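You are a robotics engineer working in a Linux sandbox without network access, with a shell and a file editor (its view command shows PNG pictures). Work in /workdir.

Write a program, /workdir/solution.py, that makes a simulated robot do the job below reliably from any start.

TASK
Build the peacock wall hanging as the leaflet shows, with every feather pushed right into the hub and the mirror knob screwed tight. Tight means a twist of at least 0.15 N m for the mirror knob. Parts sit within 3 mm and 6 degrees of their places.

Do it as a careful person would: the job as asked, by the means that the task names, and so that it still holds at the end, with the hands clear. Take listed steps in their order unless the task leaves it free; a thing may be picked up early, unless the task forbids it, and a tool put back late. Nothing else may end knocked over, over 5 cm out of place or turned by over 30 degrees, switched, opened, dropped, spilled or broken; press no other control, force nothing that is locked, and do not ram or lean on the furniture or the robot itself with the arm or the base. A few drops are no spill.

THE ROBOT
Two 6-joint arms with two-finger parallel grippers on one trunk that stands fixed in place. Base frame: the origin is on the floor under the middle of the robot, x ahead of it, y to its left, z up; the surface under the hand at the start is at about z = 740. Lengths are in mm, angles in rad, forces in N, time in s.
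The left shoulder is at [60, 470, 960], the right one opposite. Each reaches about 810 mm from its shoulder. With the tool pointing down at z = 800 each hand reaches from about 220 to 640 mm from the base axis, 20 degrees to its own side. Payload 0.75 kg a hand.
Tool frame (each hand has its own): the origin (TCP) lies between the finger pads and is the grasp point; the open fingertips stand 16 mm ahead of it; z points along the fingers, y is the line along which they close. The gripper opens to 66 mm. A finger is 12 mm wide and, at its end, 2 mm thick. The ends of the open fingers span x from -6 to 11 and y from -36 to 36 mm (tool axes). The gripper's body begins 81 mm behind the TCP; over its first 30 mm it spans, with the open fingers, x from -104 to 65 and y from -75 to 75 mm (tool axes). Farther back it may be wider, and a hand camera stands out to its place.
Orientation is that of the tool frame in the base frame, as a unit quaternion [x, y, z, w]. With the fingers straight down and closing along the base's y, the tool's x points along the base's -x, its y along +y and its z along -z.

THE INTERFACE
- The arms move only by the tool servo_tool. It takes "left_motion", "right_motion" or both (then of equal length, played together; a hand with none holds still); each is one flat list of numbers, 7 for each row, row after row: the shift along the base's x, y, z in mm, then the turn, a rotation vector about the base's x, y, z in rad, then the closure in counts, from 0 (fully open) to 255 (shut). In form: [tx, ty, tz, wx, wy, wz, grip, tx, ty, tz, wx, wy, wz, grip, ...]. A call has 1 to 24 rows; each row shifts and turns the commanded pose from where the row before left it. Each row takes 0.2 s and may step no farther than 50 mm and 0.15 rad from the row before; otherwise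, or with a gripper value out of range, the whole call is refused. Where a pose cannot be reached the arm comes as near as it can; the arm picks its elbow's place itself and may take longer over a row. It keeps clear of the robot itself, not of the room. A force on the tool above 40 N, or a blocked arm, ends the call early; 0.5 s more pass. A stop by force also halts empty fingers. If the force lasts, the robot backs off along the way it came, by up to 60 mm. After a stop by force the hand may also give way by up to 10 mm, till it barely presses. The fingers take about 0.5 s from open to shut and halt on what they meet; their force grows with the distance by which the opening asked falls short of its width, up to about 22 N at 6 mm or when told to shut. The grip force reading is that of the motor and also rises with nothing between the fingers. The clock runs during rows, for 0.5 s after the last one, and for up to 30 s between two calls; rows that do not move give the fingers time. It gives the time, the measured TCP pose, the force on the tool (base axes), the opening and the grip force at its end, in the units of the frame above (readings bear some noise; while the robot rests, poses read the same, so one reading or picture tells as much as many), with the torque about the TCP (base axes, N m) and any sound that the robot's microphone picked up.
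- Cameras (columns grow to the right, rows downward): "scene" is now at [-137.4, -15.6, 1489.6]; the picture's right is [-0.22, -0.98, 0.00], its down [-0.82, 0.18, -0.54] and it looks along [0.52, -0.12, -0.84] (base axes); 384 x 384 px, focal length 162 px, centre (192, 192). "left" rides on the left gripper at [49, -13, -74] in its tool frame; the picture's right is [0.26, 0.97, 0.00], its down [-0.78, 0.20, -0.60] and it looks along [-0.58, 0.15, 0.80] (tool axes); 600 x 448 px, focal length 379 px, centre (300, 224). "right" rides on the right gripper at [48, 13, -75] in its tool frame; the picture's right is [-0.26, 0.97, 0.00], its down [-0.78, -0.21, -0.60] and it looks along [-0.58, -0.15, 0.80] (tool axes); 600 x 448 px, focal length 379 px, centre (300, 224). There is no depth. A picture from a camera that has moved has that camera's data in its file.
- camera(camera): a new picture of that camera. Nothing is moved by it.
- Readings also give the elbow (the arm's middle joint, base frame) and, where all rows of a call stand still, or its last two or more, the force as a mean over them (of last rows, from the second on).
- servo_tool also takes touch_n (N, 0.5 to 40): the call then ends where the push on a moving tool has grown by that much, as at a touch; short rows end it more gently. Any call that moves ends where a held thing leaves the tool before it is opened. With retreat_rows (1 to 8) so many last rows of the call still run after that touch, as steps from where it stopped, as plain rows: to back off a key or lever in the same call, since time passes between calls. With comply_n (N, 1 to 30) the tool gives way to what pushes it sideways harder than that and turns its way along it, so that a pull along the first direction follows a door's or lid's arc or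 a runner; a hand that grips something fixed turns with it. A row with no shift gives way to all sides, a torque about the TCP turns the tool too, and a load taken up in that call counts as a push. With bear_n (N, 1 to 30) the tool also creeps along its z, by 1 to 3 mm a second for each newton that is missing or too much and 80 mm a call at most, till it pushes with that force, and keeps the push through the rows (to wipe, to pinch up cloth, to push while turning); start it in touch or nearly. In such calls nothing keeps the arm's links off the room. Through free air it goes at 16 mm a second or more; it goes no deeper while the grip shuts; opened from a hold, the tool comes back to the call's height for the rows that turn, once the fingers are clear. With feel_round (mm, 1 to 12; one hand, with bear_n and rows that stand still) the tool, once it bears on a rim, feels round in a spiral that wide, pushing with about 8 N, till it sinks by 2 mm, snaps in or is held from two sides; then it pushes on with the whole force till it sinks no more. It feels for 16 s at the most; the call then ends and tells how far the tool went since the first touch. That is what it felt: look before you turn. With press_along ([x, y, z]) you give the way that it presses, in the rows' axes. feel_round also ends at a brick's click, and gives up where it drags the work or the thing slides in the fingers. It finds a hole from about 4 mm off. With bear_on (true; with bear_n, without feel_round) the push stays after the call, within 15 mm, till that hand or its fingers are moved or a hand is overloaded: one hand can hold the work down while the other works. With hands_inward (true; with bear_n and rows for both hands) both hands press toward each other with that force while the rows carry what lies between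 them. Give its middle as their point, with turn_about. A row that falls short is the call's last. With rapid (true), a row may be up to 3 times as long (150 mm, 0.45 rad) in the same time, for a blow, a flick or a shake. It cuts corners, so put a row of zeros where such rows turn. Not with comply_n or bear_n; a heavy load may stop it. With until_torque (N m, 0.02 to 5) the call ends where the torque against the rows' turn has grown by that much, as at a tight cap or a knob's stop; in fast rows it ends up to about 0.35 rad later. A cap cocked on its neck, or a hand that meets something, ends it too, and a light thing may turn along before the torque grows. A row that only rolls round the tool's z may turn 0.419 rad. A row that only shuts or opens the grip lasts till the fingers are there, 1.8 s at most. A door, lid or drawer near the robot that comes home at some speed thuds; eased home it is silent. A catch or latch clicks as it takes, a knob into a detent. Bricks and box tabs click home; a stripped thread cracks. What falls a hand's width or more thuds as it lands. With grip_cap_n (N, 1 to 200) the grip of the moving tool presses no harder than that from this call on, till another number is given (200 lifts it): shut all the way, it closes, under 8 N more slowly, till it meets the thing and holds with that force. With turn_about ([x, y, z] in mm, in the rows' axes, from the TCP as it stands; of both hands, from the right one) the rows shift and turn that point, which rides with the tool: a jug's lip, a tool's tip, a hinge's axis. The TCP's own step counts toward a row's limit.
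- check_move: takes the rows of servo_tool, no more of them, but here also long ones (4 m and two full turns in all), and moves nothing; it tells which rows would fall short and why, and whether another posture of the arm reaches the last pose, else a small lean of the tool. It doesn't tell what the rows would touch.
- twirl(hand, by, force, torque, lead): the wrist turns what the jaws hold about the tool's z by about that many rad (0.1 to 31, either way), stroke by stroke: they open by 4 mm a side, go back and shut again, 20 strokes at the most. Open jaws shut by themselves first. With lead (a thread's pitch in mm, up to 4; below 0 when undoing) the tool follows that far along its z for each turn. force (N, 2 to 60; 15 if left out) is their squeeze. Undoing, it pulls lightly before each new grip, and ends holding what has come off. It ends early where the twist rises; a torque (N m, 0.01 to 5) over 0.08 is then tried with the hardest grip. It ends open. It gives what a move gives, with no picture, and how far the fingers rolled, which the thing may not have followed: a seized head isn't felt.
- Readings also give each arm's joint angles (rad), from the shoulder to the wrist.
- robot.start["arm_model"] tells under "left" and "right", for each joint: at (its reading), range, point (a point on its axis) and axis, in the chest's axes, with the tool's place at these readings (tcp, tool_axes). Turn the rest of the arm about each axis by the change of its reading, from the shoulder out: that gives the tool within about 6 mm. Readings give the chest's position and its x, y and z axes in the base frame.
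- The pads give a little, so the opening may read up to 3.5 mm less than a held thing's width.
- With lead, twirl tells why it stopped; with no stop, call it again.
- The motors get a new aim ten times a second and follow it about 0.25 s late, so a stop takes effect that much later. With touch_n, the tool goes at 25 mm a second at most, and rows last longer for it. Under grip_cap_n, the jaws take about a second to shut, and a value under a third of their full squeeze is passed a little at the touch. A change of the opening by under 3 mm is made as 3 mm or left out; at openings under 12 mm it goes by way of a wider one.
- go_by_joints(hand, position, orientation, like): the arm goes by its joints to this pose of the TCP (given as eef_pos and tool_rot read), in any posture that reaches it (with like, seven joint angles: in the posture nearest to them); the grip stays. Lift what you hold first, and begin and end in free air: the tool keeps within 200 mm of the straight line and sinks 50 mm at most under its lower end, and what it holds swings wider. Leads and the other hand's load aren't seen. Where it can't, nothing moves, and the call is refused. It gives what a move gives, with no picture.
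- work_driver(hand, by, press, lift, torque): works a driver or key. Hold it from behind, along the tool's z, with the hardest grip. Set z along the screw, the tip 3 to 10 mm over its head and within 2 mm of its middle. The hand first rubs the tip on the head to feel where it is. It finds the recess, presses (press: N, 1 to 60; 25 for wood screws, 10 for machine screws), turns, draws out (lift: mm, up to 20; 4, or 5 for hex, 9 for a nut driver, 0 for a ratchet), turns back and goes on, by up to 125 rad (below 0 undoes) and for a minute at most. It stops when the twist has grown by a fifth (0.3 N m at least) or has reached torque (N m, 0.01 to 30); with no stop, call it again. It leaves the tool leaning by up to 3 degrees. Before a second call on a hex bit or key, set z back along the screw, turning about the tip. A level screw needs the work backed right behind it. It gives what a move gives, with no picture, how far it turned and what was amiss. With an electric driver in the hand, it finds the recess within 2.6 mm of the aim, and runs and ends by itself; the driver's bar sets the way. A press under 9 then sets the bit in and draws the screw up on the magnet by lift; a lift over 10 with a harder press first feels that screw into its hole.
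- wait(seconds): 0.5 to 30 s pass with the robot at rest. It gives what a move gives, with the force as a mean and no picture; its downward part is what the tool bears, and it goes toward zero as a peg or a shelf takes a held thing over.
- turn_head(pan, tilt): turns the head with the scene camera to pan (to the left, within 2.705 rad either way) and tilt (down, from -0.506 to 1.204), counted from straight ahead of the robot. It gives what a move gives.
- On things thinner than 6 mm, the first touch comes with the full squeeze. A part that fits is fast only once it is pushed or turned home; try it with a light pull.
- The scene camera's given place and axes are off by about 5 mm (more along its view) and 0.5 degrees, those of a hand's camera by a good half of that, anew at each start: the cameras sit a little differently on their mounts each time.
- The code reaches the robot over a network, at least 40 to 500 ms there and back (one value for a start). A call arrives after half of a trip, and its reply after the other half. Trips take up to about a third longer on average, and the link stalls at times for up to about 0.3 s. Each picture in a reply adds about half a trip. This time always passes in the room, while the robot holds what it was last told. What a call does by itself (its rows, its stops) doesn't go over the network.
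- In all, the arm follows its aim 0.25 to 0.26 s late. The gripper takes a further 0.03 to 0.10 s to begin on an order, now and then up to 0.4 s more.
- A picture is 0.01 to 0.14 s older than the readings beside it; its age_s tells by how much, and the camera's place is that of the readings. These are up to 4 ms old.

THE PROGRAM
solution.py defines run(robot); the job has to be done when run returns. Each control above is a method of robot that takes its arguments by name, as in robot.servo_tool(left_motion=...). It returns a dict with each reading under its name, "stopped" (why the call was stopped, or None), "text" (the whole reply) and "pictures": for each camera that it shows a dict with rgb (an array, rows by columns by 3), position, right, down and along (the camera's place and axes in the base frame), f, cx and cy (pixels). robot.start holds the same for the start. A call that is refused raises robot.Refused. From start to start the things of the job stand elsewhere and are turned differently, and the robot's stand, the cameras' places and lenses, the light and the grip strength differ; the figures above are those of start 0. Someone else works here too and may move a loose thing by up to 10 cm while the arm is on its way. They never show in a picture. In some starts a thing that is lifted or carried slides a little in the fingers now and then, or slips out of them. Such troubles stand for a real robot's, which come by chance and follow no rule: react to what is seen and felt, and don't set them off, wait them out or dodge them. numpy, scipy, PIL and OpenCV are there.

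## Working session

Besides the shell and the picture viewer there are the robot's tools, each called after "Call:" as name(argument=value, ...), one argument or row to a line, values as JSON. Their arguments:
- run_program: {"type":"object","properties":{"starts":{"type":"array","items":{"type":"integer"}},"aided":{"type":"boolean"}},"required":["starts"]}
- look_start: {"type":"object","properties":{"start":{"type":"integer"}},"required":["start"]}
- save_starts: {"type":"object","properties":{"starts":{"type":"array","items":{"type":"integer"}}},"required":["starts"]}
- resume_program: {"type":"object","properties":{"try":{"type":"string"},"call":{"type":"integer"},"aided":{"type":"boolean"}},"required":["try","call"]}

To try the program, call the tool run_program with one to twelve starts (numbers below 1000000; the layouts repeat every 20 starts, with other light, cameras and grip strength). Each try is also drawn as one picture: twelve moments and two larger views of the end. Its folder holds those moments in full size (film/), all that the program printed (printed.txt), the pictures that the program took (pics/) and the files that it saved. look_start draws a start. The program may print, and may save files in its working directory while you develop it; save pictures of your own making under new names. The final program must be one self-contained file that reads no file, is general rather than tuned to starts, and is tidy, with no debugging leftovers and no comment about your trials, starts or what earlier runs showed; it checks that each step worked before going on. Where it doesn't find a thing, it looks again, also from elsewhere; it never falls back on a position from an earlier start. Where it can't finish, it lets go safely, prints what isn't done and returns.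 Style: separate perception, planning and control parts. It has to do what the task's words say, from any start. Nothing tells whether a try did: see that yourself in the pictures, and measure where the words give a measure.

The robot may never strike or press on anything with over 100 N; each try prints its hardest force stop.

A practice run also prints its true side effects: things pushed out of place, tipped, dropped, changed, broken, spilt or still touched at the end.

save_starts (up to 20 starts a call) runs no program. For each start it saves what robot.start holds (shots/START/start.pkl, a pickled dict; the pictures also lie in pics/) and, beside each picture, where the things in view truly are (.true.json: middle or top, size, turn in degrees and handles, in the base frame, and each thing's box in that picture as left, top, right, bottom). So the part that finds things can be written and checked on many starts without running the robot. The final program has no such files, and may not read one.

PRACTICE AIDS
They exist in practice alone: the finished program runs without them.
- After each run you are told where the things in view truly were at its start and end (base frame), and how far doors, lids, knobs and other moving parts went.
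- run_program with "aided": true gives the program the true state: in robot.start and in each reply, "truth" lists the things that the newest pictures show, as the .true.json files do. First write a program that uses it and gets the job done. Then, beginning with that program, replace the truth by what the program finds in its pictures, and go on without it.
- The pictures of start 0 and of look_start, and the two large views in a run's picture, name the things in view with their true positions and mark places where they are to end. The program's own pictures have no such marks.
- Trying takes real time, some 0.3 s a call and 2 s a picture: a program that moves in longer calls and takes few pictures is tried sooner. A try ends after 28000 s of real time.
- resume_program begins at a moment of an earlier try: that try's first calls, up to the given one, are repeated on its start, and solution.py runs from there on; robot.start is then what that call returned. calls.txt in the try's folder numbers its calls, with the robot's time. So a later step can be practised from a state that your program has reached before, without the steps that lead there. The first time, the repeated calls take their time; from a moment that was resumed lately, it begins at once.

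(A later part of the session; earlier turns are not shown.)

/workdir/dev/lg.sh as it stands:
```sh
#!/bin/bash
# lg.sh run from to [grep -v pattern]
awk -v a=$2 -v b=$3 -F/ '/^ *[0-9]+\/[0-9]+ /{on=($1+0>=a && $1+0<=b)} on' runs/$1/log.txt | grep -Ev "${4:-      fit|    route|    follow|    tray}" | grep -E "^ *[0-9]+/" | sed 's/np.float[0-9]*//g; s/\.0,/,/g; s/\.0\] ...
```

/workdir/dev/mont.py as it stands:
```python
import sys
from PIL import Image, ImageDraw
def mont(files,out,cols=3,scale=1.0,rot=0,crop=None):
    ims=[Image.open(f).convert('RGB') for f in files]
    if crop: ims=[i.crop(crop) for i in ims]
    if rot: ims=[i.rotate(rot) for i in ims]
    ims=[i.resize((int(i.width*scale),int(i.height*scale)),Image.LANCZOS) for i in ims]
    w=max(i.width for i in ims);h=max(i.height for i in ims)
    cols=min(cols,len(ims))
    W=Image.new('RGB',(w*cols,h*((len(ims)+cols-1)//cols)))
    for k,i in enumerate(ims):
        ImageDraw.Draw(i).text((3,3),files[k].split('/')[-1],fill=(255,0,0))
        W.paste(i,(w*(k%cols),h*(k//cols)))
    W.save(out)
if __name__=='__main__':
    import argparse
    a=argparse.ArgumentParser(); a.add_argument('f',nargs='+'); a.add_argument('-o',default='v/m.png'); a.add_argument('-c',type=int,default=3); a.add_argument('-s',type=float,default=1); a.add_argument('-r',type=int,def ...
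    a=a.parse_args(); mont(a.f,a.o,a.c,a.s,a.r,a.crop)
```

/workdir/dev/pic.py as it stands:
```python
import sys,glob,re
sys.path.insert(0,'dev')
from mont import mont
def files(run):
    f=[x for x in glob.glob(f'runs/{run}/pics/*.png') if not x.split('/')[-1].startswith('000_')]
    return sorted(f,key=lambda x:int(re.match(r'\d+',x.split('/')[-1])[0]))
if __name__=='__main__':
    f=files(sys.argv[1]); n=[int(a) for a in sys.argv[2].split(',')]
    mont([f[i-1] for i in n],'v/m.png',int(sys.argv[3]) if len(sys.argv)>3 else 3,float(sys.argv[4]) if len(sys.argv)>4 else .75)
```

View /workdir/runs/033_start19/film.png

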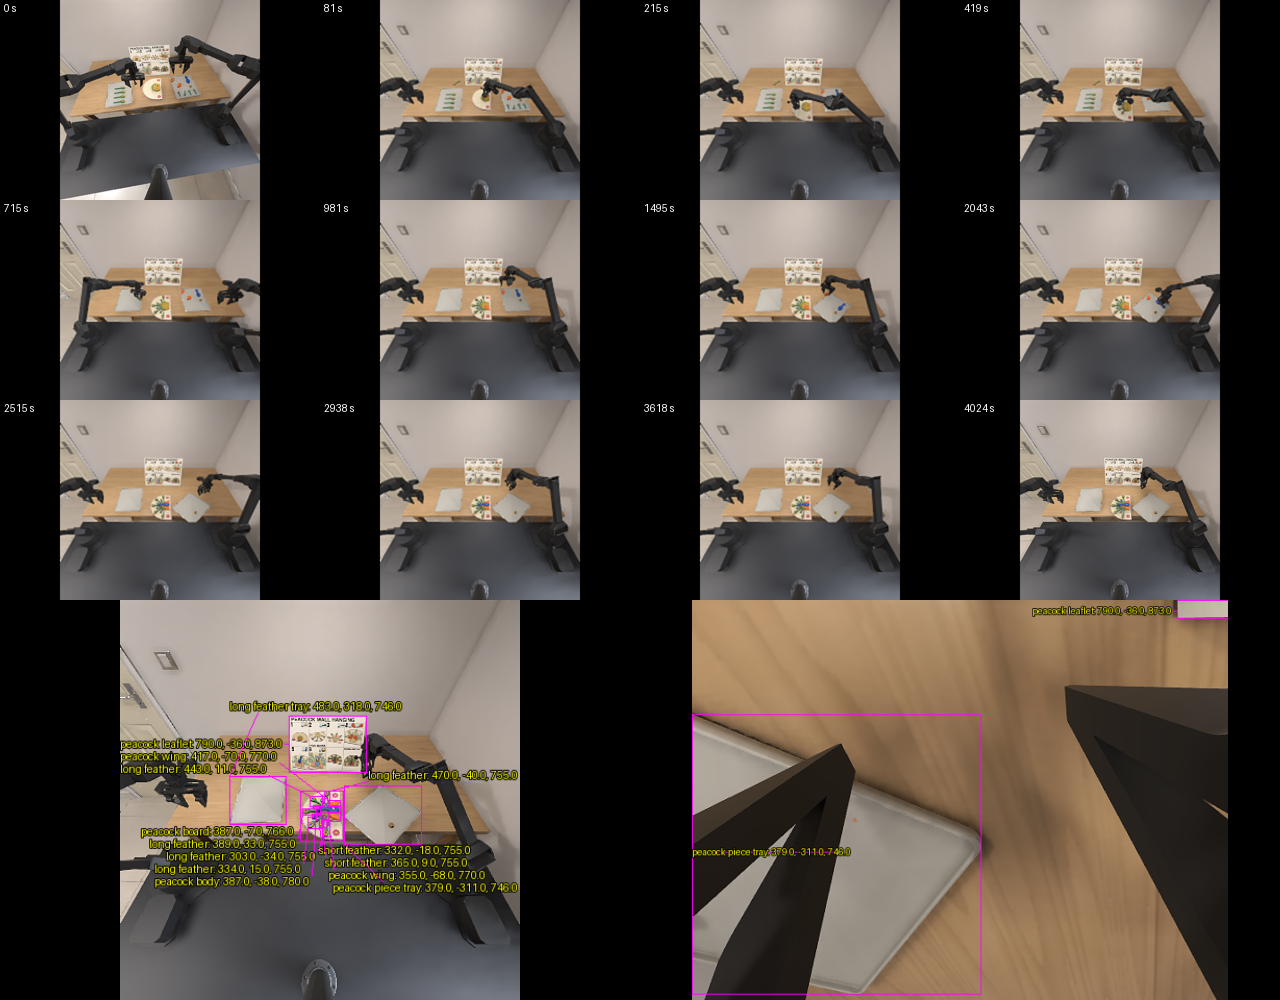

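```bash
cd /workdir && python3 dev/pic.py 033_start19 135,136,137,150,151,160 3 0.7 && dev/lg.sh 033_start19 493 545 "      fit|    route|    follow" 150; grep -E "PRINT|EXAMINED|MOVE" runs/033_start19/log.txt | sed 's/np.float[0-9]*//g; s/ feather/F/g; s/  */ /g' | cut -c1-140 | sed -n '61,100p'
```

```text
 493/148 MOVE right right wing [597.8 -289.9 744.9 | -0.0 -0.0 -153.3] w40 lean(0 0) cost 0.0 seat 9 
 495/149 tray 69 76 [490.5 -355.5 739.8 | 0.0 0.0 3.5]
 495/149 observe [('right wing', [579, -255, 755], -144)]
 495/149 RETRY approach
 495/149 MOVE right right wing [614.1 -249.6 745.4 | -0.0 -0.0 -143.7] w44 lean(-21 1) cost 11.2 [548.0 -301.5 745.0 | 0.0 0.0 90] 
 497/150 tray 36 40 [490.3 -355.5 739.8 | 0.0 0.0 3.5]
 497/150 observe [('right wing', [579, -255, 755], -143)]
 501/151 down [1.8 1.5 3.0 | 0.3 -0.5 -0] 49
 501/151 PRINT Setback: the fingers did not get round the right wing
 509/154 EXAMINED right wing area 1785 tilt 1 [613.8 -251.2 745.1 | 0.7 0.6 -144.8] 0.0 745.0
 509/154 righting 7 600 [(8.4), (8.6), (8.6)]
 509/154 MOVE right right wing [613.8 -251.2 745.1 | 0.7 0.6 -144.8] w42 lean(0 -0) cost 8.4 [533.5 -283.0 745.0 | 0.0 0.0 0] TUMBLED
 514/154 down [-0.2 -0.5 3.3 | -0.0 0.3 0.1] 60
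 514/154 PRINT Setback: the fingers did not get round the right wing
 521/157 EXAMINED right wing area 1822 tilt 0 [614.0 -250.4 745.4 | 0.5 -0.2 -144.1] 1.0 745.0
 521/157 righting 13 600 [(7.9), (8.5), (8.5)]
 521/157 MOVE right right wing [614.0 -250.4 745.4 | 0.5 -0.2 -144.1] w42 lean(0 -0) cost 7.9 [533.5 -283.0 745.0 | 0.0 0.0 0] TUMBLED
 526/157 down [0.2 0.8 1.6 | 0.1 0.0 0.1] 60
 527/157 grip 45.3 42
 528/157 carry [783, 783, 783, 783, 783, 783, 783, 783, 783, 783, 783, 783, 783, 782, 781, 779, 776, 776, 776, 776, 783, 783, 783, 783, 783, 776, 776,
 533/157 release [534.2 -281.5 750.3 | 0.5 -0.0 -0] [0.6 1.4 3.7 | 0.2 -0.4 -0]
 544/160 EXAMINED right wing area 2034 tilt 159 [559.7 -298.7 769.0 | 156.8 44.1 20.4] 16.0 752.0
 681/196 EXAMINED right wing area 1307 tilt 161 [571.8 -339.6 806.9 | -8.5 166.3 -20.9] 13.0 789.0
 688/199 EXAMINED right wing area 1622 tilt 160 [592.2 -267.4 765.3 | -83.2 137.9 10.2] 16.0 739.0
 688/199 MOVE right right wing [592.2 -267.4 765.3 | -83.2 137.9 10.2] w40 lean(34 -32) cost 6.4 [563.5 -283.0 745.0 | 0.0 0.0 0.0] TUMBLED
 693/199 PRINT Setback: the fingers did not get round the right wing
 694/199 PRINT Setback: a step of the leaflet does not come to an end
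 701/202 EXAMINED right wing area 1516 tilt 20 [513.7 -276.0 752.8 | -12.4 15.8 9.7] 14.0 741.0
 708/205 EXAMINED right wing area 1486 tilt 17 [513.8 -275.2 749.9 | -12.9 11.6 9.3] 12.0 741.0
 708/205 MOVE right right wing [513.8 -275.2 749.9 | -12.9 11.6 9.3] w40 lean(7 8) cost 1.3 [503.5 -283.0 745.0 | 0.0 0.0 0.0] TUMBLED
 728/208 EXAMINED right wing area 1682 tilt 180 [602.2 -321.7 766.1 | -66.6 167.0 0.3] 0.0 756.0
 735/211 EXAMINED right wing area 1465 tilt 162 [576.4 -280.6 772.5 | -104.7 125.1 11.7] 14.0 748.0
 742/214 EXAMINED right wing area 1651 tilt 1 [508.8 -284.0 750.6 | 1.1 -0.1 -0.4] 1.0 750.0
 742/214 MOVE right right wing [508.8 -284.0 750.6 | 1.1 -0.1 -0.4] w42 lean(0 -0) cost 0.1 [503.5 -283.0 745.0 | 0.0 0.0 0.0] TUMBLED
 762/217 EXAMINED right wing area 1613 tilt 13 [504.4 -284.0 748.3 | 9.1 -9.8 3.2] 9.0 746.0
 762/217 MOVE right right wing [504.4 -284.0 748.3 | 9.1 -9.8 3.2] w44 lean(-7 2) cost 0.1 [503.5 -283.0 745.0 | 0.0 0.0 0.0] TUMBLED
 783/220 EXAMINED right wing area 1653 tilt 0 [501.0 -287.1 749.2 | 0.2 -0.3 11.2] 0.0 749.0
 783/220 MOVE right right wing [501.0 -287.1 745.0 | 0.0 0.0 11.2] w40 lean(0 0) cost 0.0 seat 9 
 787/222 PRINT Setback: the right wing is not where it was
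 795/225 EXAMINED right wing area 1631 tilt 2 [501.6 -286.0 751.6 | 0.2 -2.2 10.4] 2.0 752.0
 802/228 EXAMINED body area 3318 tilt 166 [599.0 -290.9 861.5 | 163.3 -56.8 19.5] 12.0 847.0
 808/231 EXAMINED body area 6530 tilt 123 [592.1 -449.1 851.6 | -111.1 -53.1 9.5] 91.0 789.0
 815/234 EXAMINED body area 1321 tilt 144 [569.6 -417.3 769.8 | -118.9 88.3 29.1] 37.0 739.0
 815/234 MOVE right right wing [501.6 -286.0 751.6 | 0.2 -2.2 10.4] w42 lean(-1 1) cost 0.1 [503.5 -283.0 745.0 | 0.0 0.0 0.0] TUMBLED
 836/237 EXAMINED right wing area 1638 tilt 12 [498.6 -285.0 750.2 | 8.7 -8.8 3.0] 9.0 748.0
 836/237 MOVE right body [569.6 -417.3 769.8 | -118.9 88.3 29.1] w10 lean(69 1) cost 3.6 [577.0 -428.2 745.0 | 0.0 0.0 60.0] TUMBLED
 841/237 PRINT Setback: the fingers missed the body
 849/240 EXAMINED body area 1346 tilt 139 [585.5 -473.8 804.3 | -72.5 118.9 7.0] 46.0 768.0
 856/243 EXAMINED body area 953 tilt 150 [577.8 -420.0 768.1 | -35.4 -169.6 -46.4] 55.0 739.0
 863/246 EXAMINED body area 2133 tilt 138 [624.4 -317.2 827.4 | -138.4 4.5 11.0] 74.0 773.0
 863/246 MOVE right right wing [498.6 -285.0 750.2 | 8.7 -8.8 3.0] w42 lean(-2 1) cost 0.1 [469.2 -301.0 745.0 | 0.0 0.0 30.0] TUMBLED
 884/249 EXAMINED right wing area 1719 tilt 0 [466.6 -303.7 747.7 | 0.2 -0.3 31.4] 0.0 748.0
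 884/249 MOVE right body [624.4 -317.2 827.4 | -138.4 4.5 11.0] w10 lean(29 60) cost 3.2 [593.9 -344.5 745.0 | 0.0 0.0 0.0] TUMBLED
 889/249 PRINT Setback: the fingers missed the body
 896/252 EXAMINED body area 2511 tilt 160 [594.4 -240.6 818.8 | 160.3 -19.3 10.4] 34.0 797.0
 903/255 EXAMINED body area 5857 tilt 128 [585.9 -402.9 857.6 | -124.5 -30.0 -2.3] 86.0 797.0
 909/258 EXAMINED body area 1919 tilt 131 [469.6 -425.0 848.9 | -123.6 67.7 -49.0] 80.0 792.0
 909/258 MOVE right body [469.6 -425.0 848.9 | -123.6 67.7 -49.0] w40 lean(-0 77) cost 2.6 [453.2 -378.0 745.0 | 0.0 0.0 150.0] TUMBLED
 914/258 PRINT Setback: the fingers missed the body
 921/261 EXAMINED body area 1712 tilt 0 [376.1 -399.8 747.1 | 0.2 0.5 -136.6] 1.0 747.0
 928/264 EXAMINED body area 2078 tilt 1 [375.9 -399.9 746.9 | 0.3 -0.8 -136.4] 1.0 746.0
 928/264 MOVE right body [375.9 -399.9 746.9 | 0.3 -0.8 -136.4] w16 lean(0 -1) cost 0.2 [413.9 -404.5 745.0 | 0.0 0.0 0.0] TUMBLED
```

View /workdir/v/m.png

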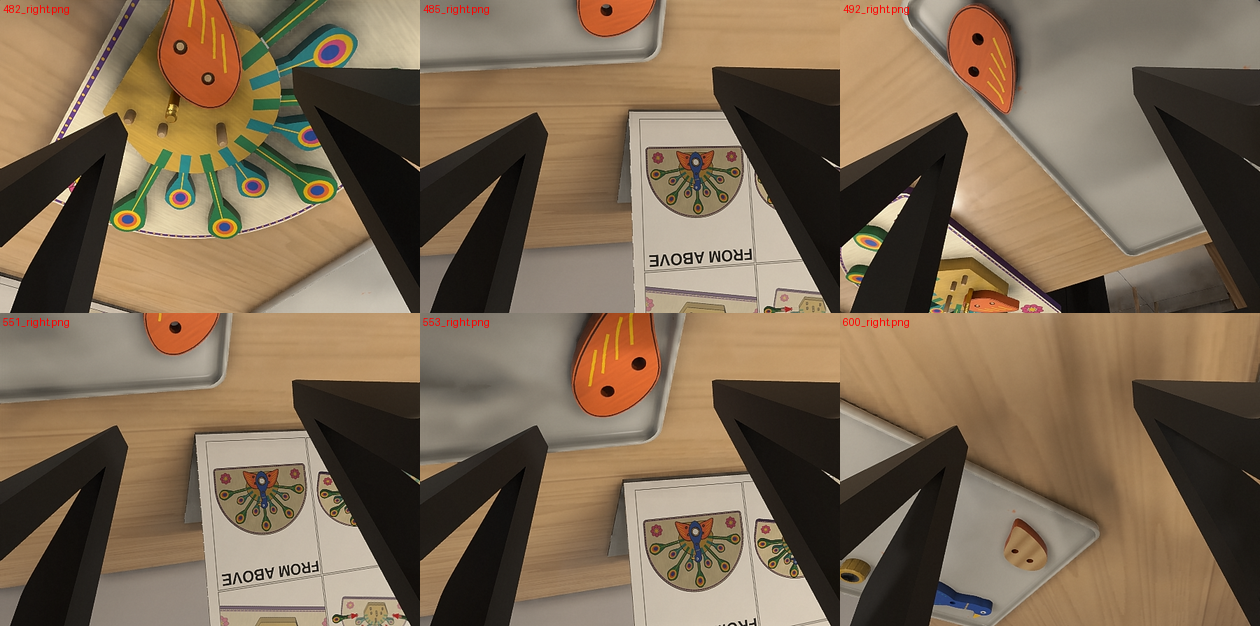

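```bash
cd /workdir && sed -n '/^class Clues/,/^class Belief/p' src/30_perception.py; cat dev/t_found.py; grep -h EXAMINED runs/033_start19/log.txt | grep knob | head -8 | cut -c1-120;  grep -h EXAMINED runs/033_start{0,2,4,5,7,8,11,15,17}/log.txt | cut -c1-120
```

```text
class Clues:
    """For each colour of a part, how much more each pixel looks like it than like what is known to be there.

    The last map is that of the part's walls, which in the shade show less by their colour than by being dark.
    """
    SHRINK = 2

    def __init__(self, picture, camera, shape, grounds, known):
        """grounds and known list shapes with their poses; the first patch of a ground hides the table."""
        self.picture, self.camera, self.shape = picture, camera, shape
        rgb = cv2.resize(picture.rgb, None, fx=1 / self.SHRINK, fy=1 / self.SHRINK, interpolation=cv2.INTER_AREA)
        seen, unlike, light = tint(rgb), {}, np.uint8(rgb.mean(2))
        for colour in COLOURS:
            wanted = tint(COLOURS[colour])
            depth = np.clip(np.tensordot(wanted, seen, 1) / (wanted @ wanted + 1e-6), 0.7, 1.3)
            unlike[colour] = np.linalg.norm(seen - depth * wanted[:, None, None], axis=0)
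        usual = np.min([unlike[colour] for colour in ("wood", "cream", "grey")], 0)
        bare = np.ones(usual.shape, bool)
        for ground, place in grounds:
            colour, outline = ground.patches[0]
            inner = self.region(apply(place, outline), cv2.erode, 15)
            usual = np.where(inner, unlike[colour], usual)
            bare &= inner | ~self.region(apply(place, outline), cv2.dilate, 21)
        for other, place in known:
            for (colour, outline), below in product(other.patches, (0, 5, 10)):
                region = self.region(apply(place, outline) - UP * below, cv2.dilate, 7)
                np.minimum(usual, unlike[colour], out=usual, where=region)
                bare &= ~region | (colour == "cream")
        gains = np.clip(np.minimum(usual, 0.5) - np.array(list(unlike.values())), -0.25, 0.25) * 4
        dark = np.clip((0.75 - (light + 4.0) / (cv2.medianBlur(light, 21) + 4.0)) / 0.3, 0, 1)
        plain = gains[list(COLOURS).index(shape.colour)]
        gains = np.r_[gains, [np.maximum(plain, np.minimum(plain + 1.6 * dark, np.where(bare, 1, 0))).clip(-0.6)]]
        gains[:, picture.blocked[::self.SHRINK, ::self.SHRINK] > 0] = 0
        self.gains = np.pad(np.float32(gains), ((0, 0), (1, 1), (1, 1)))

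    def region(self, outline, reshape, by):
        """The pixels within an outline on the table."""
        mask = np.zeros(self.picture.blocked[::self.SHRINK, ::self.SHRINK].shape, np.uint8)
        points = apply(inverse(self.camera), outline)
        if points[:, 2].max() > 20:
            points[:, 2] = np.maximum(points[:, 2], 20)
            cv2.fillPoly(mask, [np.int32(self.picture.project(points) / self.SHRINK)], 1)
        return reshape(mask, np.ones((by, by), np.uint8)) > 0

    def gain(self, points, colours):
        """At points in the camera's frame, from -1 to 1, and 0 where nothing shows."""
        pixels = np.clip(self.picture.project(points) / self.SHRINK + 1, 0, np.array(self.gains.shape[:0:-1]) - 1)
        return self.gains[(colours, *np.moveaxis(pixels.astype(int), -1, 0)[::-1])]

    def trace(self, points):
        """How much there is of the part's walls or back at points over the table."""
        points = apply(inverse(self.camera), points)
        return self.gain(points, -1).clip(0) + 0.4 * self.gain(points, list(COLOURS).index(self.shape.back)).clip(0)

    def support(self, places):
        """For each of many poses of the part, the area in square mm that it would explain."""
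        points, areas, colours = self.shape.skin
        frames = inverse(self.camera) @ places
        turns = frames[:, :3, :3].transpose(0, 2, 1)
        rays = points @ turns + frames[:, None, :3, 3]
        facing = np.maximum(-np.einsum("npk,npk->np", areas @ turns, rays), 0)
        distance = np.median(rays[:, 0, 2])
        return (facing * distance ** 2 / np.maximum(rays[..., 2], 40) ** 3 * self.gain(rays, colours)).sum(1)


def find_tumbled(views, shape, spots):
    """The pose of a part, lying any way up near some spots, that explains the most of several views; and how much."""
    random, count, brood = np.random.default_rng(0), 6000, 480

    def poses(turns, centres):
        places = np.tile(np.eye(4), (len(centres), 1, 1))
        places[:, :3, :3], places[:, :3, 3] = turns.as_matrix(), centres - turns.apply(shape.centre)
        places[:, 2, 3] = np.maximum(places[:, 2, 3], TABLE_Z - 1 - (places[:, 2, :3] @ shape.corners.T).min(1))
        return places

    def jiggled(places, size):
        noise = random.normal(size=(len(places), 6)) * size * random.uniform(0.1, 1, (len(places), 1)) ** 2
        turns = Rotation.from_rotvec(noise[:, 3:] / 25) * Rotation.from_matrix(places[:, :3, :3])
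        return poses(turns, places[:, :3, :3] @ shape.centre + places[:, :3, 3] + noise[:, :3])

    def support(places):
        resting = np.exp(-(np.sin(2 * np.arccos(places[:, 2, 2].clip(-1, 1))) / 0.15) ** 2)
        return np.mean([view.support(places) for view in views], 0) * (1 + resting * (0.2 if shape.round else 0.04))

    spins, yaws = random.uniform(-np.pi, np.pi, (2, count))
    slender = np.ptp(shape.outline[:, 0]) > 2 * np.ptp(shape.outline[:, 1])
    turns = Rotation.from_euler("zxz", np.c_[spins * (not slender), np.arange(count) % 4 * np.pi / 2, yaws])
    walls = random.choice(shape.rim, count) - shape.centre * (1, 1, 0)
    places = poses(turns, random.choice(spots, count) - turns.apply(walls))
    scores = support(places)
    places = places[np.concatenate([np.argsort(-scores[side::4])[:12] * 4 + side for side in range(4)])]
    for size, keep in zip(np.geomspace(10, 1.5, 40), np.geomspace(48, 3, 40).astype(int)):
        tries = np.r_[places, jiggled(np.tile(places, (brood // len(places), 1, 1)), size)]
        scores = support(tries).reshape(-1, len(places))
        best = scores.argmax(0) * len(places) + np.arange(len(places))
        places = tries[best[np.argsort(-scores.max(0))[:keep]]]
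    return places[0], scores.max()


class TableMap:
    """Where the scene camera sees the table's bare wood, which it learns from round the board."""

    def __init__(self, view, board_middle):
        self.view, colours = view, view.layers[1:3]
        columns, rows = ((ellipse(board_middle, 185, count=90) - view.corner) / view.cell).astype(int).T
        ring = colours[:, rows, columns]
        wood = np.median(ring[:, ring[1] > 0.8 * np.median(ring[1])], 1)
        self.wood = np.float32(np.clip(1.5 - np.linalg.norm(colours - wood[:, None, None], axis=0) / 0.12, 0, 1))
        ticks = np.arange(len(self.wood)) * view.cell
        self.x, self.y = np.meshgrid(ticks + view.corner[0], ticks + view.corner[1])

    def find_box(self, back, half, allowed):
        """The best place of a box that hides the wood from -back to back along x, or from 0 on, as (score, place)."""
        ticks = np.arange(-50, 51) * self.view.cell
        grid, best = np.stack(np.meshgrid(ticks, ticks), -1), (-1.0, None)
        for yaw in np.arange(-40, 41, 2) * DEG:
            x, y = np.moveaxis(grid @ rot_z(yaw)[:2, :2], -1, 0)
            outside = np.maximum(np.abs(x) - back if back else -x, np.abs(y) - half)
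            kernel = outside * np.exp(-0.5 * (outside / 10) ** 2) * (back > 0 or x < 40)
            kernel = np.where(kernel > 0, kernel / kernel[kernel > 0].sum(), -kernel / kernel[kernel < 0].sum())
            scores = cv2.filter2D(self.wood, -1, np.float32(kernel)) * allowed
            peak = np.unravel_index(scores.argmax(), scores.shape)
            if scores[peak] > best[0]:
                best = scores[peak], flat(self.x[peak], self.y[peak], TABLE_Z, yaw)
        return best

    def front(self):
        """The x from which on the table is sure to be there."""
        share = np.where(np.abs(self.y) < 500, self.wood, 0).sum(0) * self.view.cell / 1000
        return self.x[0, np.argmax(share > 0.3)]


class Belief:
# python3 dev/t_found.py RUN:n,n,.. [RUN:..] [redo|plan] : overlays of examined poses (n = last picture number)
exec(open('dev/t_tumble.py').read().split("if __name__=='__main__':\n    S=")[0])
class V: pass
def bench_of(run,s):
    S=start_of(int(run.split('start')[1])%20); r=V(); r.start=S; S.setdefault('arm_model',start_of(0)['arm_model']); job=Job(r); b=job.bench
    b.filled=tuple(SEATS[i] for i in s['filled']); b.board=K(board_with(b.filled),s['board'])
    b.loose=[K(SHAPES[a],p) if p[2,2]>.99999 else Tumbled(SHAPES[a],p) for a,p in s['loose']]
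    b.trays=[K(SHAPES['tray'],p) for p in s['trays']]; b.leaflet=K(SHAPES['leaflet'],s['leaflet']); b.fixtures=[b.leaflet,K(SHAPES['stand'],np.eye(4))]
    b.front=min(apply(t.place,t.shape.rim)[:,0].min() for t in b.trays); return job
def cases(args):
    for a in args:
        if ':' not in a: continue
        run,ns=a.split(':'); F=pickle.load(open(f'runs/{run}/found.pkl','rb')); T,S=pickle.load(open(f'runs/{run}/truth.pkl','rb'))
        for f in F:
            if (ns=='all' and f[5]>100) or str(f[0]) in ns.split(','): yield run,S,T,f
if __name__=='__main__':
    ims=[]
    for run,S,T,(n,k,name,centre,place,area) in cases(sys.argv[1:]):
        sh=SHAPES[name]; job=bench_of(run,S[n]); views=[view_of(run,m,job.bench,sh) for m in range(n-k+1,n+1)]; old=place
        if 'redo' in sys.argv or 'plan' in sys.argv:
            part=job.bench.make_out(views,sh,centre); place,area=_FOUND[-1][4:]; job.bench.loose+=[part]*(part is not None)
        c=apply(place,sh.centre); tr=[np.array(t['centre']) for m in range(n-k+1,n+1) for t in T.get(m,[]) if name.split()[-1] in t['name'] and 'tray' not in t['name']]
        print(run[9:],n,name[:5],'area %.0f tilt %.0f (%.0f)'%(area,*np.arccos([place[2,2].clip(-1,1),old[2,2].clip(-1,1)])/DEG),min((c-t for t in tr),key=norm,default=c).round(),plan_for(job,job.bench.loose[-1]) if 'plan' in sys.argv and area>100 else '')
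        row=[overlay(v,sh,place,c) for v in views]; cv2.putText(row[0],'%s/%d'%(run[9:],n),(3,14),0,.5,(255,255,255),1); ims+=row+[row[0]*0]*(3-k)
    save(tile(ims,9 if len(ims)>18 else 6))
 987/281   EXAMINED knob area 597 tilt 91 [573.3 -335.0 784.5 | 81.8 -57.3 73.5] 27.0 771.0
 994/284   EXAMINED knob area 749 tilt 180 [612.7 -257.7 753.2 | -3.0 -180.0 -0.5] 0.0 739.0
1000/287   EXAMINED knob area 656 tilt 90 [567.4 -292.5 785.0 | 41.9 79.8 -10.2] 27.0 772.0
1013/290   EXAMINED knob area 649 tilt 180 [610.9 -252.6 753.3 | -3.0 -179.7 -0.0] 0.0 739.0
1020/293   EXAMINED knob area 580 tilt 90 [574.7 -285.3 777.5 | -58.5 100.8 -113.6] 27.0 764.0
1027/296   EXAMINED knob area 621 tilt 180 [609.9 -252.6 753.1 | 157.7 86.6 -0.1] 0.0 739.0
1071/314   EXAMINED knob area 541 tilt 90 [573.1 -317.8 779.8 | -68.4 100.6 -120.6] 27.0 766.0
1078/317   EXAMINED knob area 766 tilt 90 [564.7 -388.1 768.8 | 58.9 69.3 -21.6] 27.0 755.0
 109/036   EXAMINED short feather area 624 tilt 92 [272.6 -458.6 751.9 | 92.0 5.1 16.1] 24.0 746.0
 131/039   EXAMINED short feather area 430 tilt 2 [423.4 -525.8 740.5 | 2.4 0.2 145.0] 2.0 740.0
 506/155   EXAMINED left wing area 1217 tilt 0 [431.5 -334.4 745.2 | -0.3 -0.4 64.4] 0.0 745.0
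 513/158   EXAMINED left wing area 1736 tilt 0 [430.9 -334.1 745.5 | -0.2 -0.4 64.1] 0.0 745.0
 110/034   EXAMINED short feather area 538 tilt 1 [443.5 -392.3 745.3 | -1.1 -0.3 -5.9] 1.0 745.0
 117/037   EXAMINED short feather area 720 tilt 1 [442.8 -392.5 747.0 | 0.1 0.6 -5.3] 1.0 746.0
 194/062   EXAMINED long feather area 881 tilt 1 [384.2 312.8 753.5 | 0.7 0.7 -113.9] 2.0 752.0
 201/065   EXAMINED long feather area 742 tilt 8 [383.7 313.3 754.6 | -3.3 8.4 -113.6] 5.0 750.0
 224/068   EXAMINED long feather area 836 tilt 1 [335.0 513.6 740.7 | 0.2 -1.0 30.4] 2.0 741.0
 334/105   EXAMINED long feather area 1077 tilt 3 [411.3 430.8 743.9 | -2.9 0.3 -97.5] 3.0 744.0
 341/108   EXAMINED long feather area 1120 tilt 1 [414.1 430.9 745.0 | -0.9 -0.8 -99.1] 2.0 745.0
 604/176   EXAMINED body area 1777 tilt 23 [384.5 78.5 787.9 | -23.8 22.7 -156.5] 38.0 764.0
 626/179   EXAMINED body area 2109 tilt 1 [573.1 150.9 742.1 | -0.4 0.5 -89.0] 1.0 741.0
 413/132   EXAMINED body area 2359 tilt 0 [495.8 -295.7 745.8 | 0.0 -0.3 -95.2] 0.0 746.0
 420/135   EXAMINED body area 2406 tilt 0 [496.6 -296.0 746.1 | 0.5 -0.0 -95.4] 1.0 746.0
 480/152   EXAMINED knob area 504 tilt 1 [475.9 -334.3 746.0 | -0.6 -0.4 -35.0] 0.0 746.0
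 266/090   EXAMINED long feather area 910 tilt 2 [357.0 417.5 743.5 | -1.9 0.2 -104.7] 2.0 743.0
 273/093   EXAMINED long feather area 944 tilt 1 [356.5 418.0 744.4 | -1.1 -0.3 -104.2] 2.0 744.0
```

```bash
cd /workdir && ls runs/033_start5 | grep -v state_ ; tail -3 runs/033_start5/calls.txt | cut -c1-200; ls dev; for s in 0 2 4 5 7 8 11 15 17; do echo "== $s $(grep -h '  review' runs/033_start$s/log.txt | awk '{e[$3]=$NF} END{for(i=0;i<13;i++) printf "%s ", e[i]}')"; done; python3 dev/t_found.py 031_start1:all 031_start3:all 031_start8:all plan 2>&1 | cut -c1-100 > /tmp/before.txt; wc -l /tmp/before.txt; head -50 /tmp/before.txt
```

```text
calls.txt
film
film.png
found.pkl
log.txt
pics
printed.txt
solution.py
truth.pkl
700 1316.0 s servo_tool
701 1316.3 s camera
702 1320.2 s servo_tool
an_a.pkl
an_a.py
an_a2.py
an_a3.py
an_b.py
an_d.py
an_e.py
ba_board.py
ba_fing.py
ba_parts.py
base.py
board_ba.pkl
cols.py
e1.py
e2.py
e3.py
e4.py
ed.py
edge0.py
edge_t.py
keep.pkl
kin.py
kn.sh
kt.py
lay.py
lg.sh
lib.py
mont.py
parts.pkl
pic.py
rp.py
samples.py
t1.py
t2.py
t_det.py
t_det2.py
t_fing.py
t_found.py
t_kin.py
t_plan.py
t_scene.py
t_scene2.py
t_tumble.py
util.py
== 0 1.2 1.1 1.9 0.8 0.8 1.5 0.7 1.1 1.0 0.3 0.2 0.2 0.4 
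== 2 1.4 2.0 0.2 0.1 0.5 1.3 0.1 1.2 1.9 0.3 0.4 0.4 0.2 
== 4 0.5 0.2 0.4 0.6 0.4 0.8 0.8 1.6 1.7 0.4 0.5 0.4 0.3 
== 5 0.7 0.7 0.8 0.5 1.8 0.8 0.9 1.3 1.8 0.4 0.3 0.1 0.2 
== 7 0.4 1.0 0.7 1.1 1.1 1.2 0.4 1.4 0.3 0.3 0.2 0.2 0.2 
== 8 1.1 1.5 1.0 0.8 1.1 1.4 0.7 1.1 1.1 0.7 0.2 0.2 0.1 
== 11 1.0 0.3 0.7 0.9 0.2 1.2 0.2 0.2 0.8 0.1 0.3 0.4 0.7 
== 15 1.3 0.9 0.7 1.1 0.6 0.4 0.9 0.3 0.8 0.5 0.1 0.1 0.2 
== 17 1.3 1.1 0.8 0.9 1.0 0.7 1.8 0.6 0.9 0.7 0.1 0.2 1.2 
40 /tmp/before.txt
<string>:27: RuntimeWarning: invalid value encountered in arccos
1 19 short area 486 tilt 90 (90) [ 6. -1.  0.] r w10/28 lean 0 cost 1.6 -> lean 43 tilt 48 low 1 awa
1 22 short area 579 tilt 90 (88) [ 5. -1.  0.] r w10/28 lean 15 cost 1.7 -> lean 43 tilt 48 low 1 aw
1 25 short area 743 tilt 3 (3) [ 6. -1. -0.] r w24/36 lean 15 cost 1.0 -> lean 16 tilt 0 low 1 away 
1 31 long  area 474 tilt 37 (40) [ 5. -1.  1.] l w7/25 lean 36 cost 1.9 -> lean 28 tilt 4 low 1 away
1 34 long  area 1494 tilt 2 (1) [ 4. -2. -1.] l w30/48 lean 1 cost 1.1 -> lean 1 tilt 0 low 1 away 3
1 40 knob area 585 tilt 179 (178) [ 5. -1.  0.] r w27/45 lean 30 cost 10.6 -> lean 52 tilt 97 low 1 
1 43 knob area 569 tilt 90 (83) [ 6. -1.  0.] r w27/45 lean 17 cost 1.2 -> lean 40 tilt 35 low 1 awa
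1 46 knob area 365 tilt 0 (2) [ 5. -1. -0.] r w27/45 lean 0 cost 0.0 -> lean 0 tilt 0 low 1 away 162
1 52 right area 1285 tilt 0 (1) [ 5. -0. -1.] r w42/60 lean 0 cost 0.6 -> lean 0 tilt 0 low 1 away 5
1 58 body area 2262 tilt 11 (13) [ 6. -0. -1.] r w16/34 lean 11 cost 0.2 -> lean nan tilt 0 low 1 aw
1 61 body area 2463 tilt 1 (1) [ 6.  0. -1.] r w16/34 lean 1 cost 0.7 -> lean 0 tilt 0 low 1 away 6 
1 67 short area 491 tilt 12 (11) [ 4. -2. -1.] r w24/36 lean 15 cost 0.7 -> lean 4 tilt 1 low 1 away
1 70 short area 599 tilt 0 (0) [ 5. -0. -1.] r w24/42 lean 0 cost 0.8 -> lean 0 tilt 0 low 1 away 6 
1 76 left  area 1571 tilt 0 (2) [ 6. -0.  0.] r w42/60 lean 0 cost 0.6 -> lean 0 tilt 0 low 1 away 9
1 82 long  area 1261 tilt 90 (91) [ 4. -1. -1.] l w10/28 lean 0 cost 1.9 -> lean 43 tilt 48 low 1 aw
1 85 long  area 1221 tilt 2 (2) [ 4. -1. -0.] l w30/48 lean 2 cost 1.1 -> lean 0 tilt 0 low 1 away 1
1 91 knob area 545 tilt 90 (84) [ 5. -1. -1.] r w27/45 lean 22 cost 1.2 -> lean 40 tilt 35 low 1 awa
1 94 knob area 427 tilt 0 (2) [ 5. -1. -0.] r w27/45 lean 0 cost 0.0 -> lean 0 tilt 0 low 1 away 30 
1 100 body area 813 tilt 163 (163) [ 6. -1. -1.] r w16/34 lean 3 cost 8.0 -> lean 80 tilt 89 low 1 a
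1 103 body area 1958 tilt 1 (0) [6. 1. 0.] r w16/34 lean 0 cost 0.2 -> lean nan tilt 0 low 1 away 15
3 19 short area 365 tilt 137 (135) [-1.  2.  2.] r w10/17 lean 37 cost 4.6 -> lean 46 tilt 48 low 1 
3 22 short area 247 tilt 134 (140) [-0.  1.  1.] r w10/22 lean 26 cost 4.0 -> lean 43 tilt 48 low 1 
3 25 short area 197 tilt 179 (178) [-1. -0.  2.] r w7/19 lean 30 cost 8.5 -> lean 68 tilt 83 low 1 a
3 64 short area 231 tilt 1 (7) [157. -39.  -5.] NO MOVE 1.1s
3 68 body area 2045 tilt 1 (2) [1. 1. 1.] r w16/34 lean 1 cost 0.2 -> lean 0 tilt 0 low 1 away 103 1
3 74 long  area 724 tilt 86 (88) [-3.  0.  1.] l w10/28 lean 4 cost 1.8 -> lean 42 tilt 48 low 1 awa
3 77 long  area 772 tilt 4 (3) [-4.  1. -0.] l w30/48 lean 4 cost 1.1 -> lean 0 tilt 0 low 1 away 73
3 255 short area 223 tilt 90 (90) [-0.  0.  1.] r w10/28 lean 30 cost 3.1 -> lean 37 tilt 54 low 1 a
3 261 body area 2089 tilt 1 (1) [ 0.  0. -0.] r w16/34 lean 1 cost 0.7 -> lean 0 tilt 0 low 1 away 5
3 335 short area 467 tilt 76 (82) [-4.  1.  2.] r w10/28 lean 20 cost 2.0 -> lean 43 tilt 48 low 2 a
3 400 short area 520 tilt 5 (5) [-2.  1.  2.] r w24/36 lean 16 cost 1.8 -> lean 16 tilt 0 low 1 away
3 406 body area 2060 tilt 1 (1) [0. 1. 1.] r w16/34 lean 1 cost 0.2 -> lean 0 tilt 0 low 1 away 57 1
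3 486 left  area 332 tilt 177 (176) [-3. -2.  2.] r w42/54 lean 15 cost 9.1 -> lean 68 tilt 98 low 2
3 551 left  area 396 tilt 179 (179) [-4. -0.  1.] r w40/58 lean 30 cost 8.0 -> lean 60 tilt 90 low 1
3 554 body area 2063 tilt 0 (0) [-3.  2.  1.] r w16/34 lean 0 cost 0.2 -> lean 0 tilt 0 low 1 away 5
3 622 right area 517 tilt 27 (95) [-2.  0.  3.] r w42/60 lean 5 cost 1.6 -> lean nan tilt 1 low 1 aw
3 625 left  area 710 tilt 2 (3) [-2. -2.  1.] r w42/60 lean 15 cost 0.8 -> lean 13 tilt 0 low 1 away
3 686 body area 2020 tilt 0 (4) [-3.  2.  1.] r w16/34 lean 0 cost 0.2 -> lean nan tilt 0 low 1 away
3 794 long  area 1199 tilt 2 (2) [-4. -1. -1.] l w30/42 lean 1 cost 0.7 -> lean nan tilt 2 low 1 awa
```

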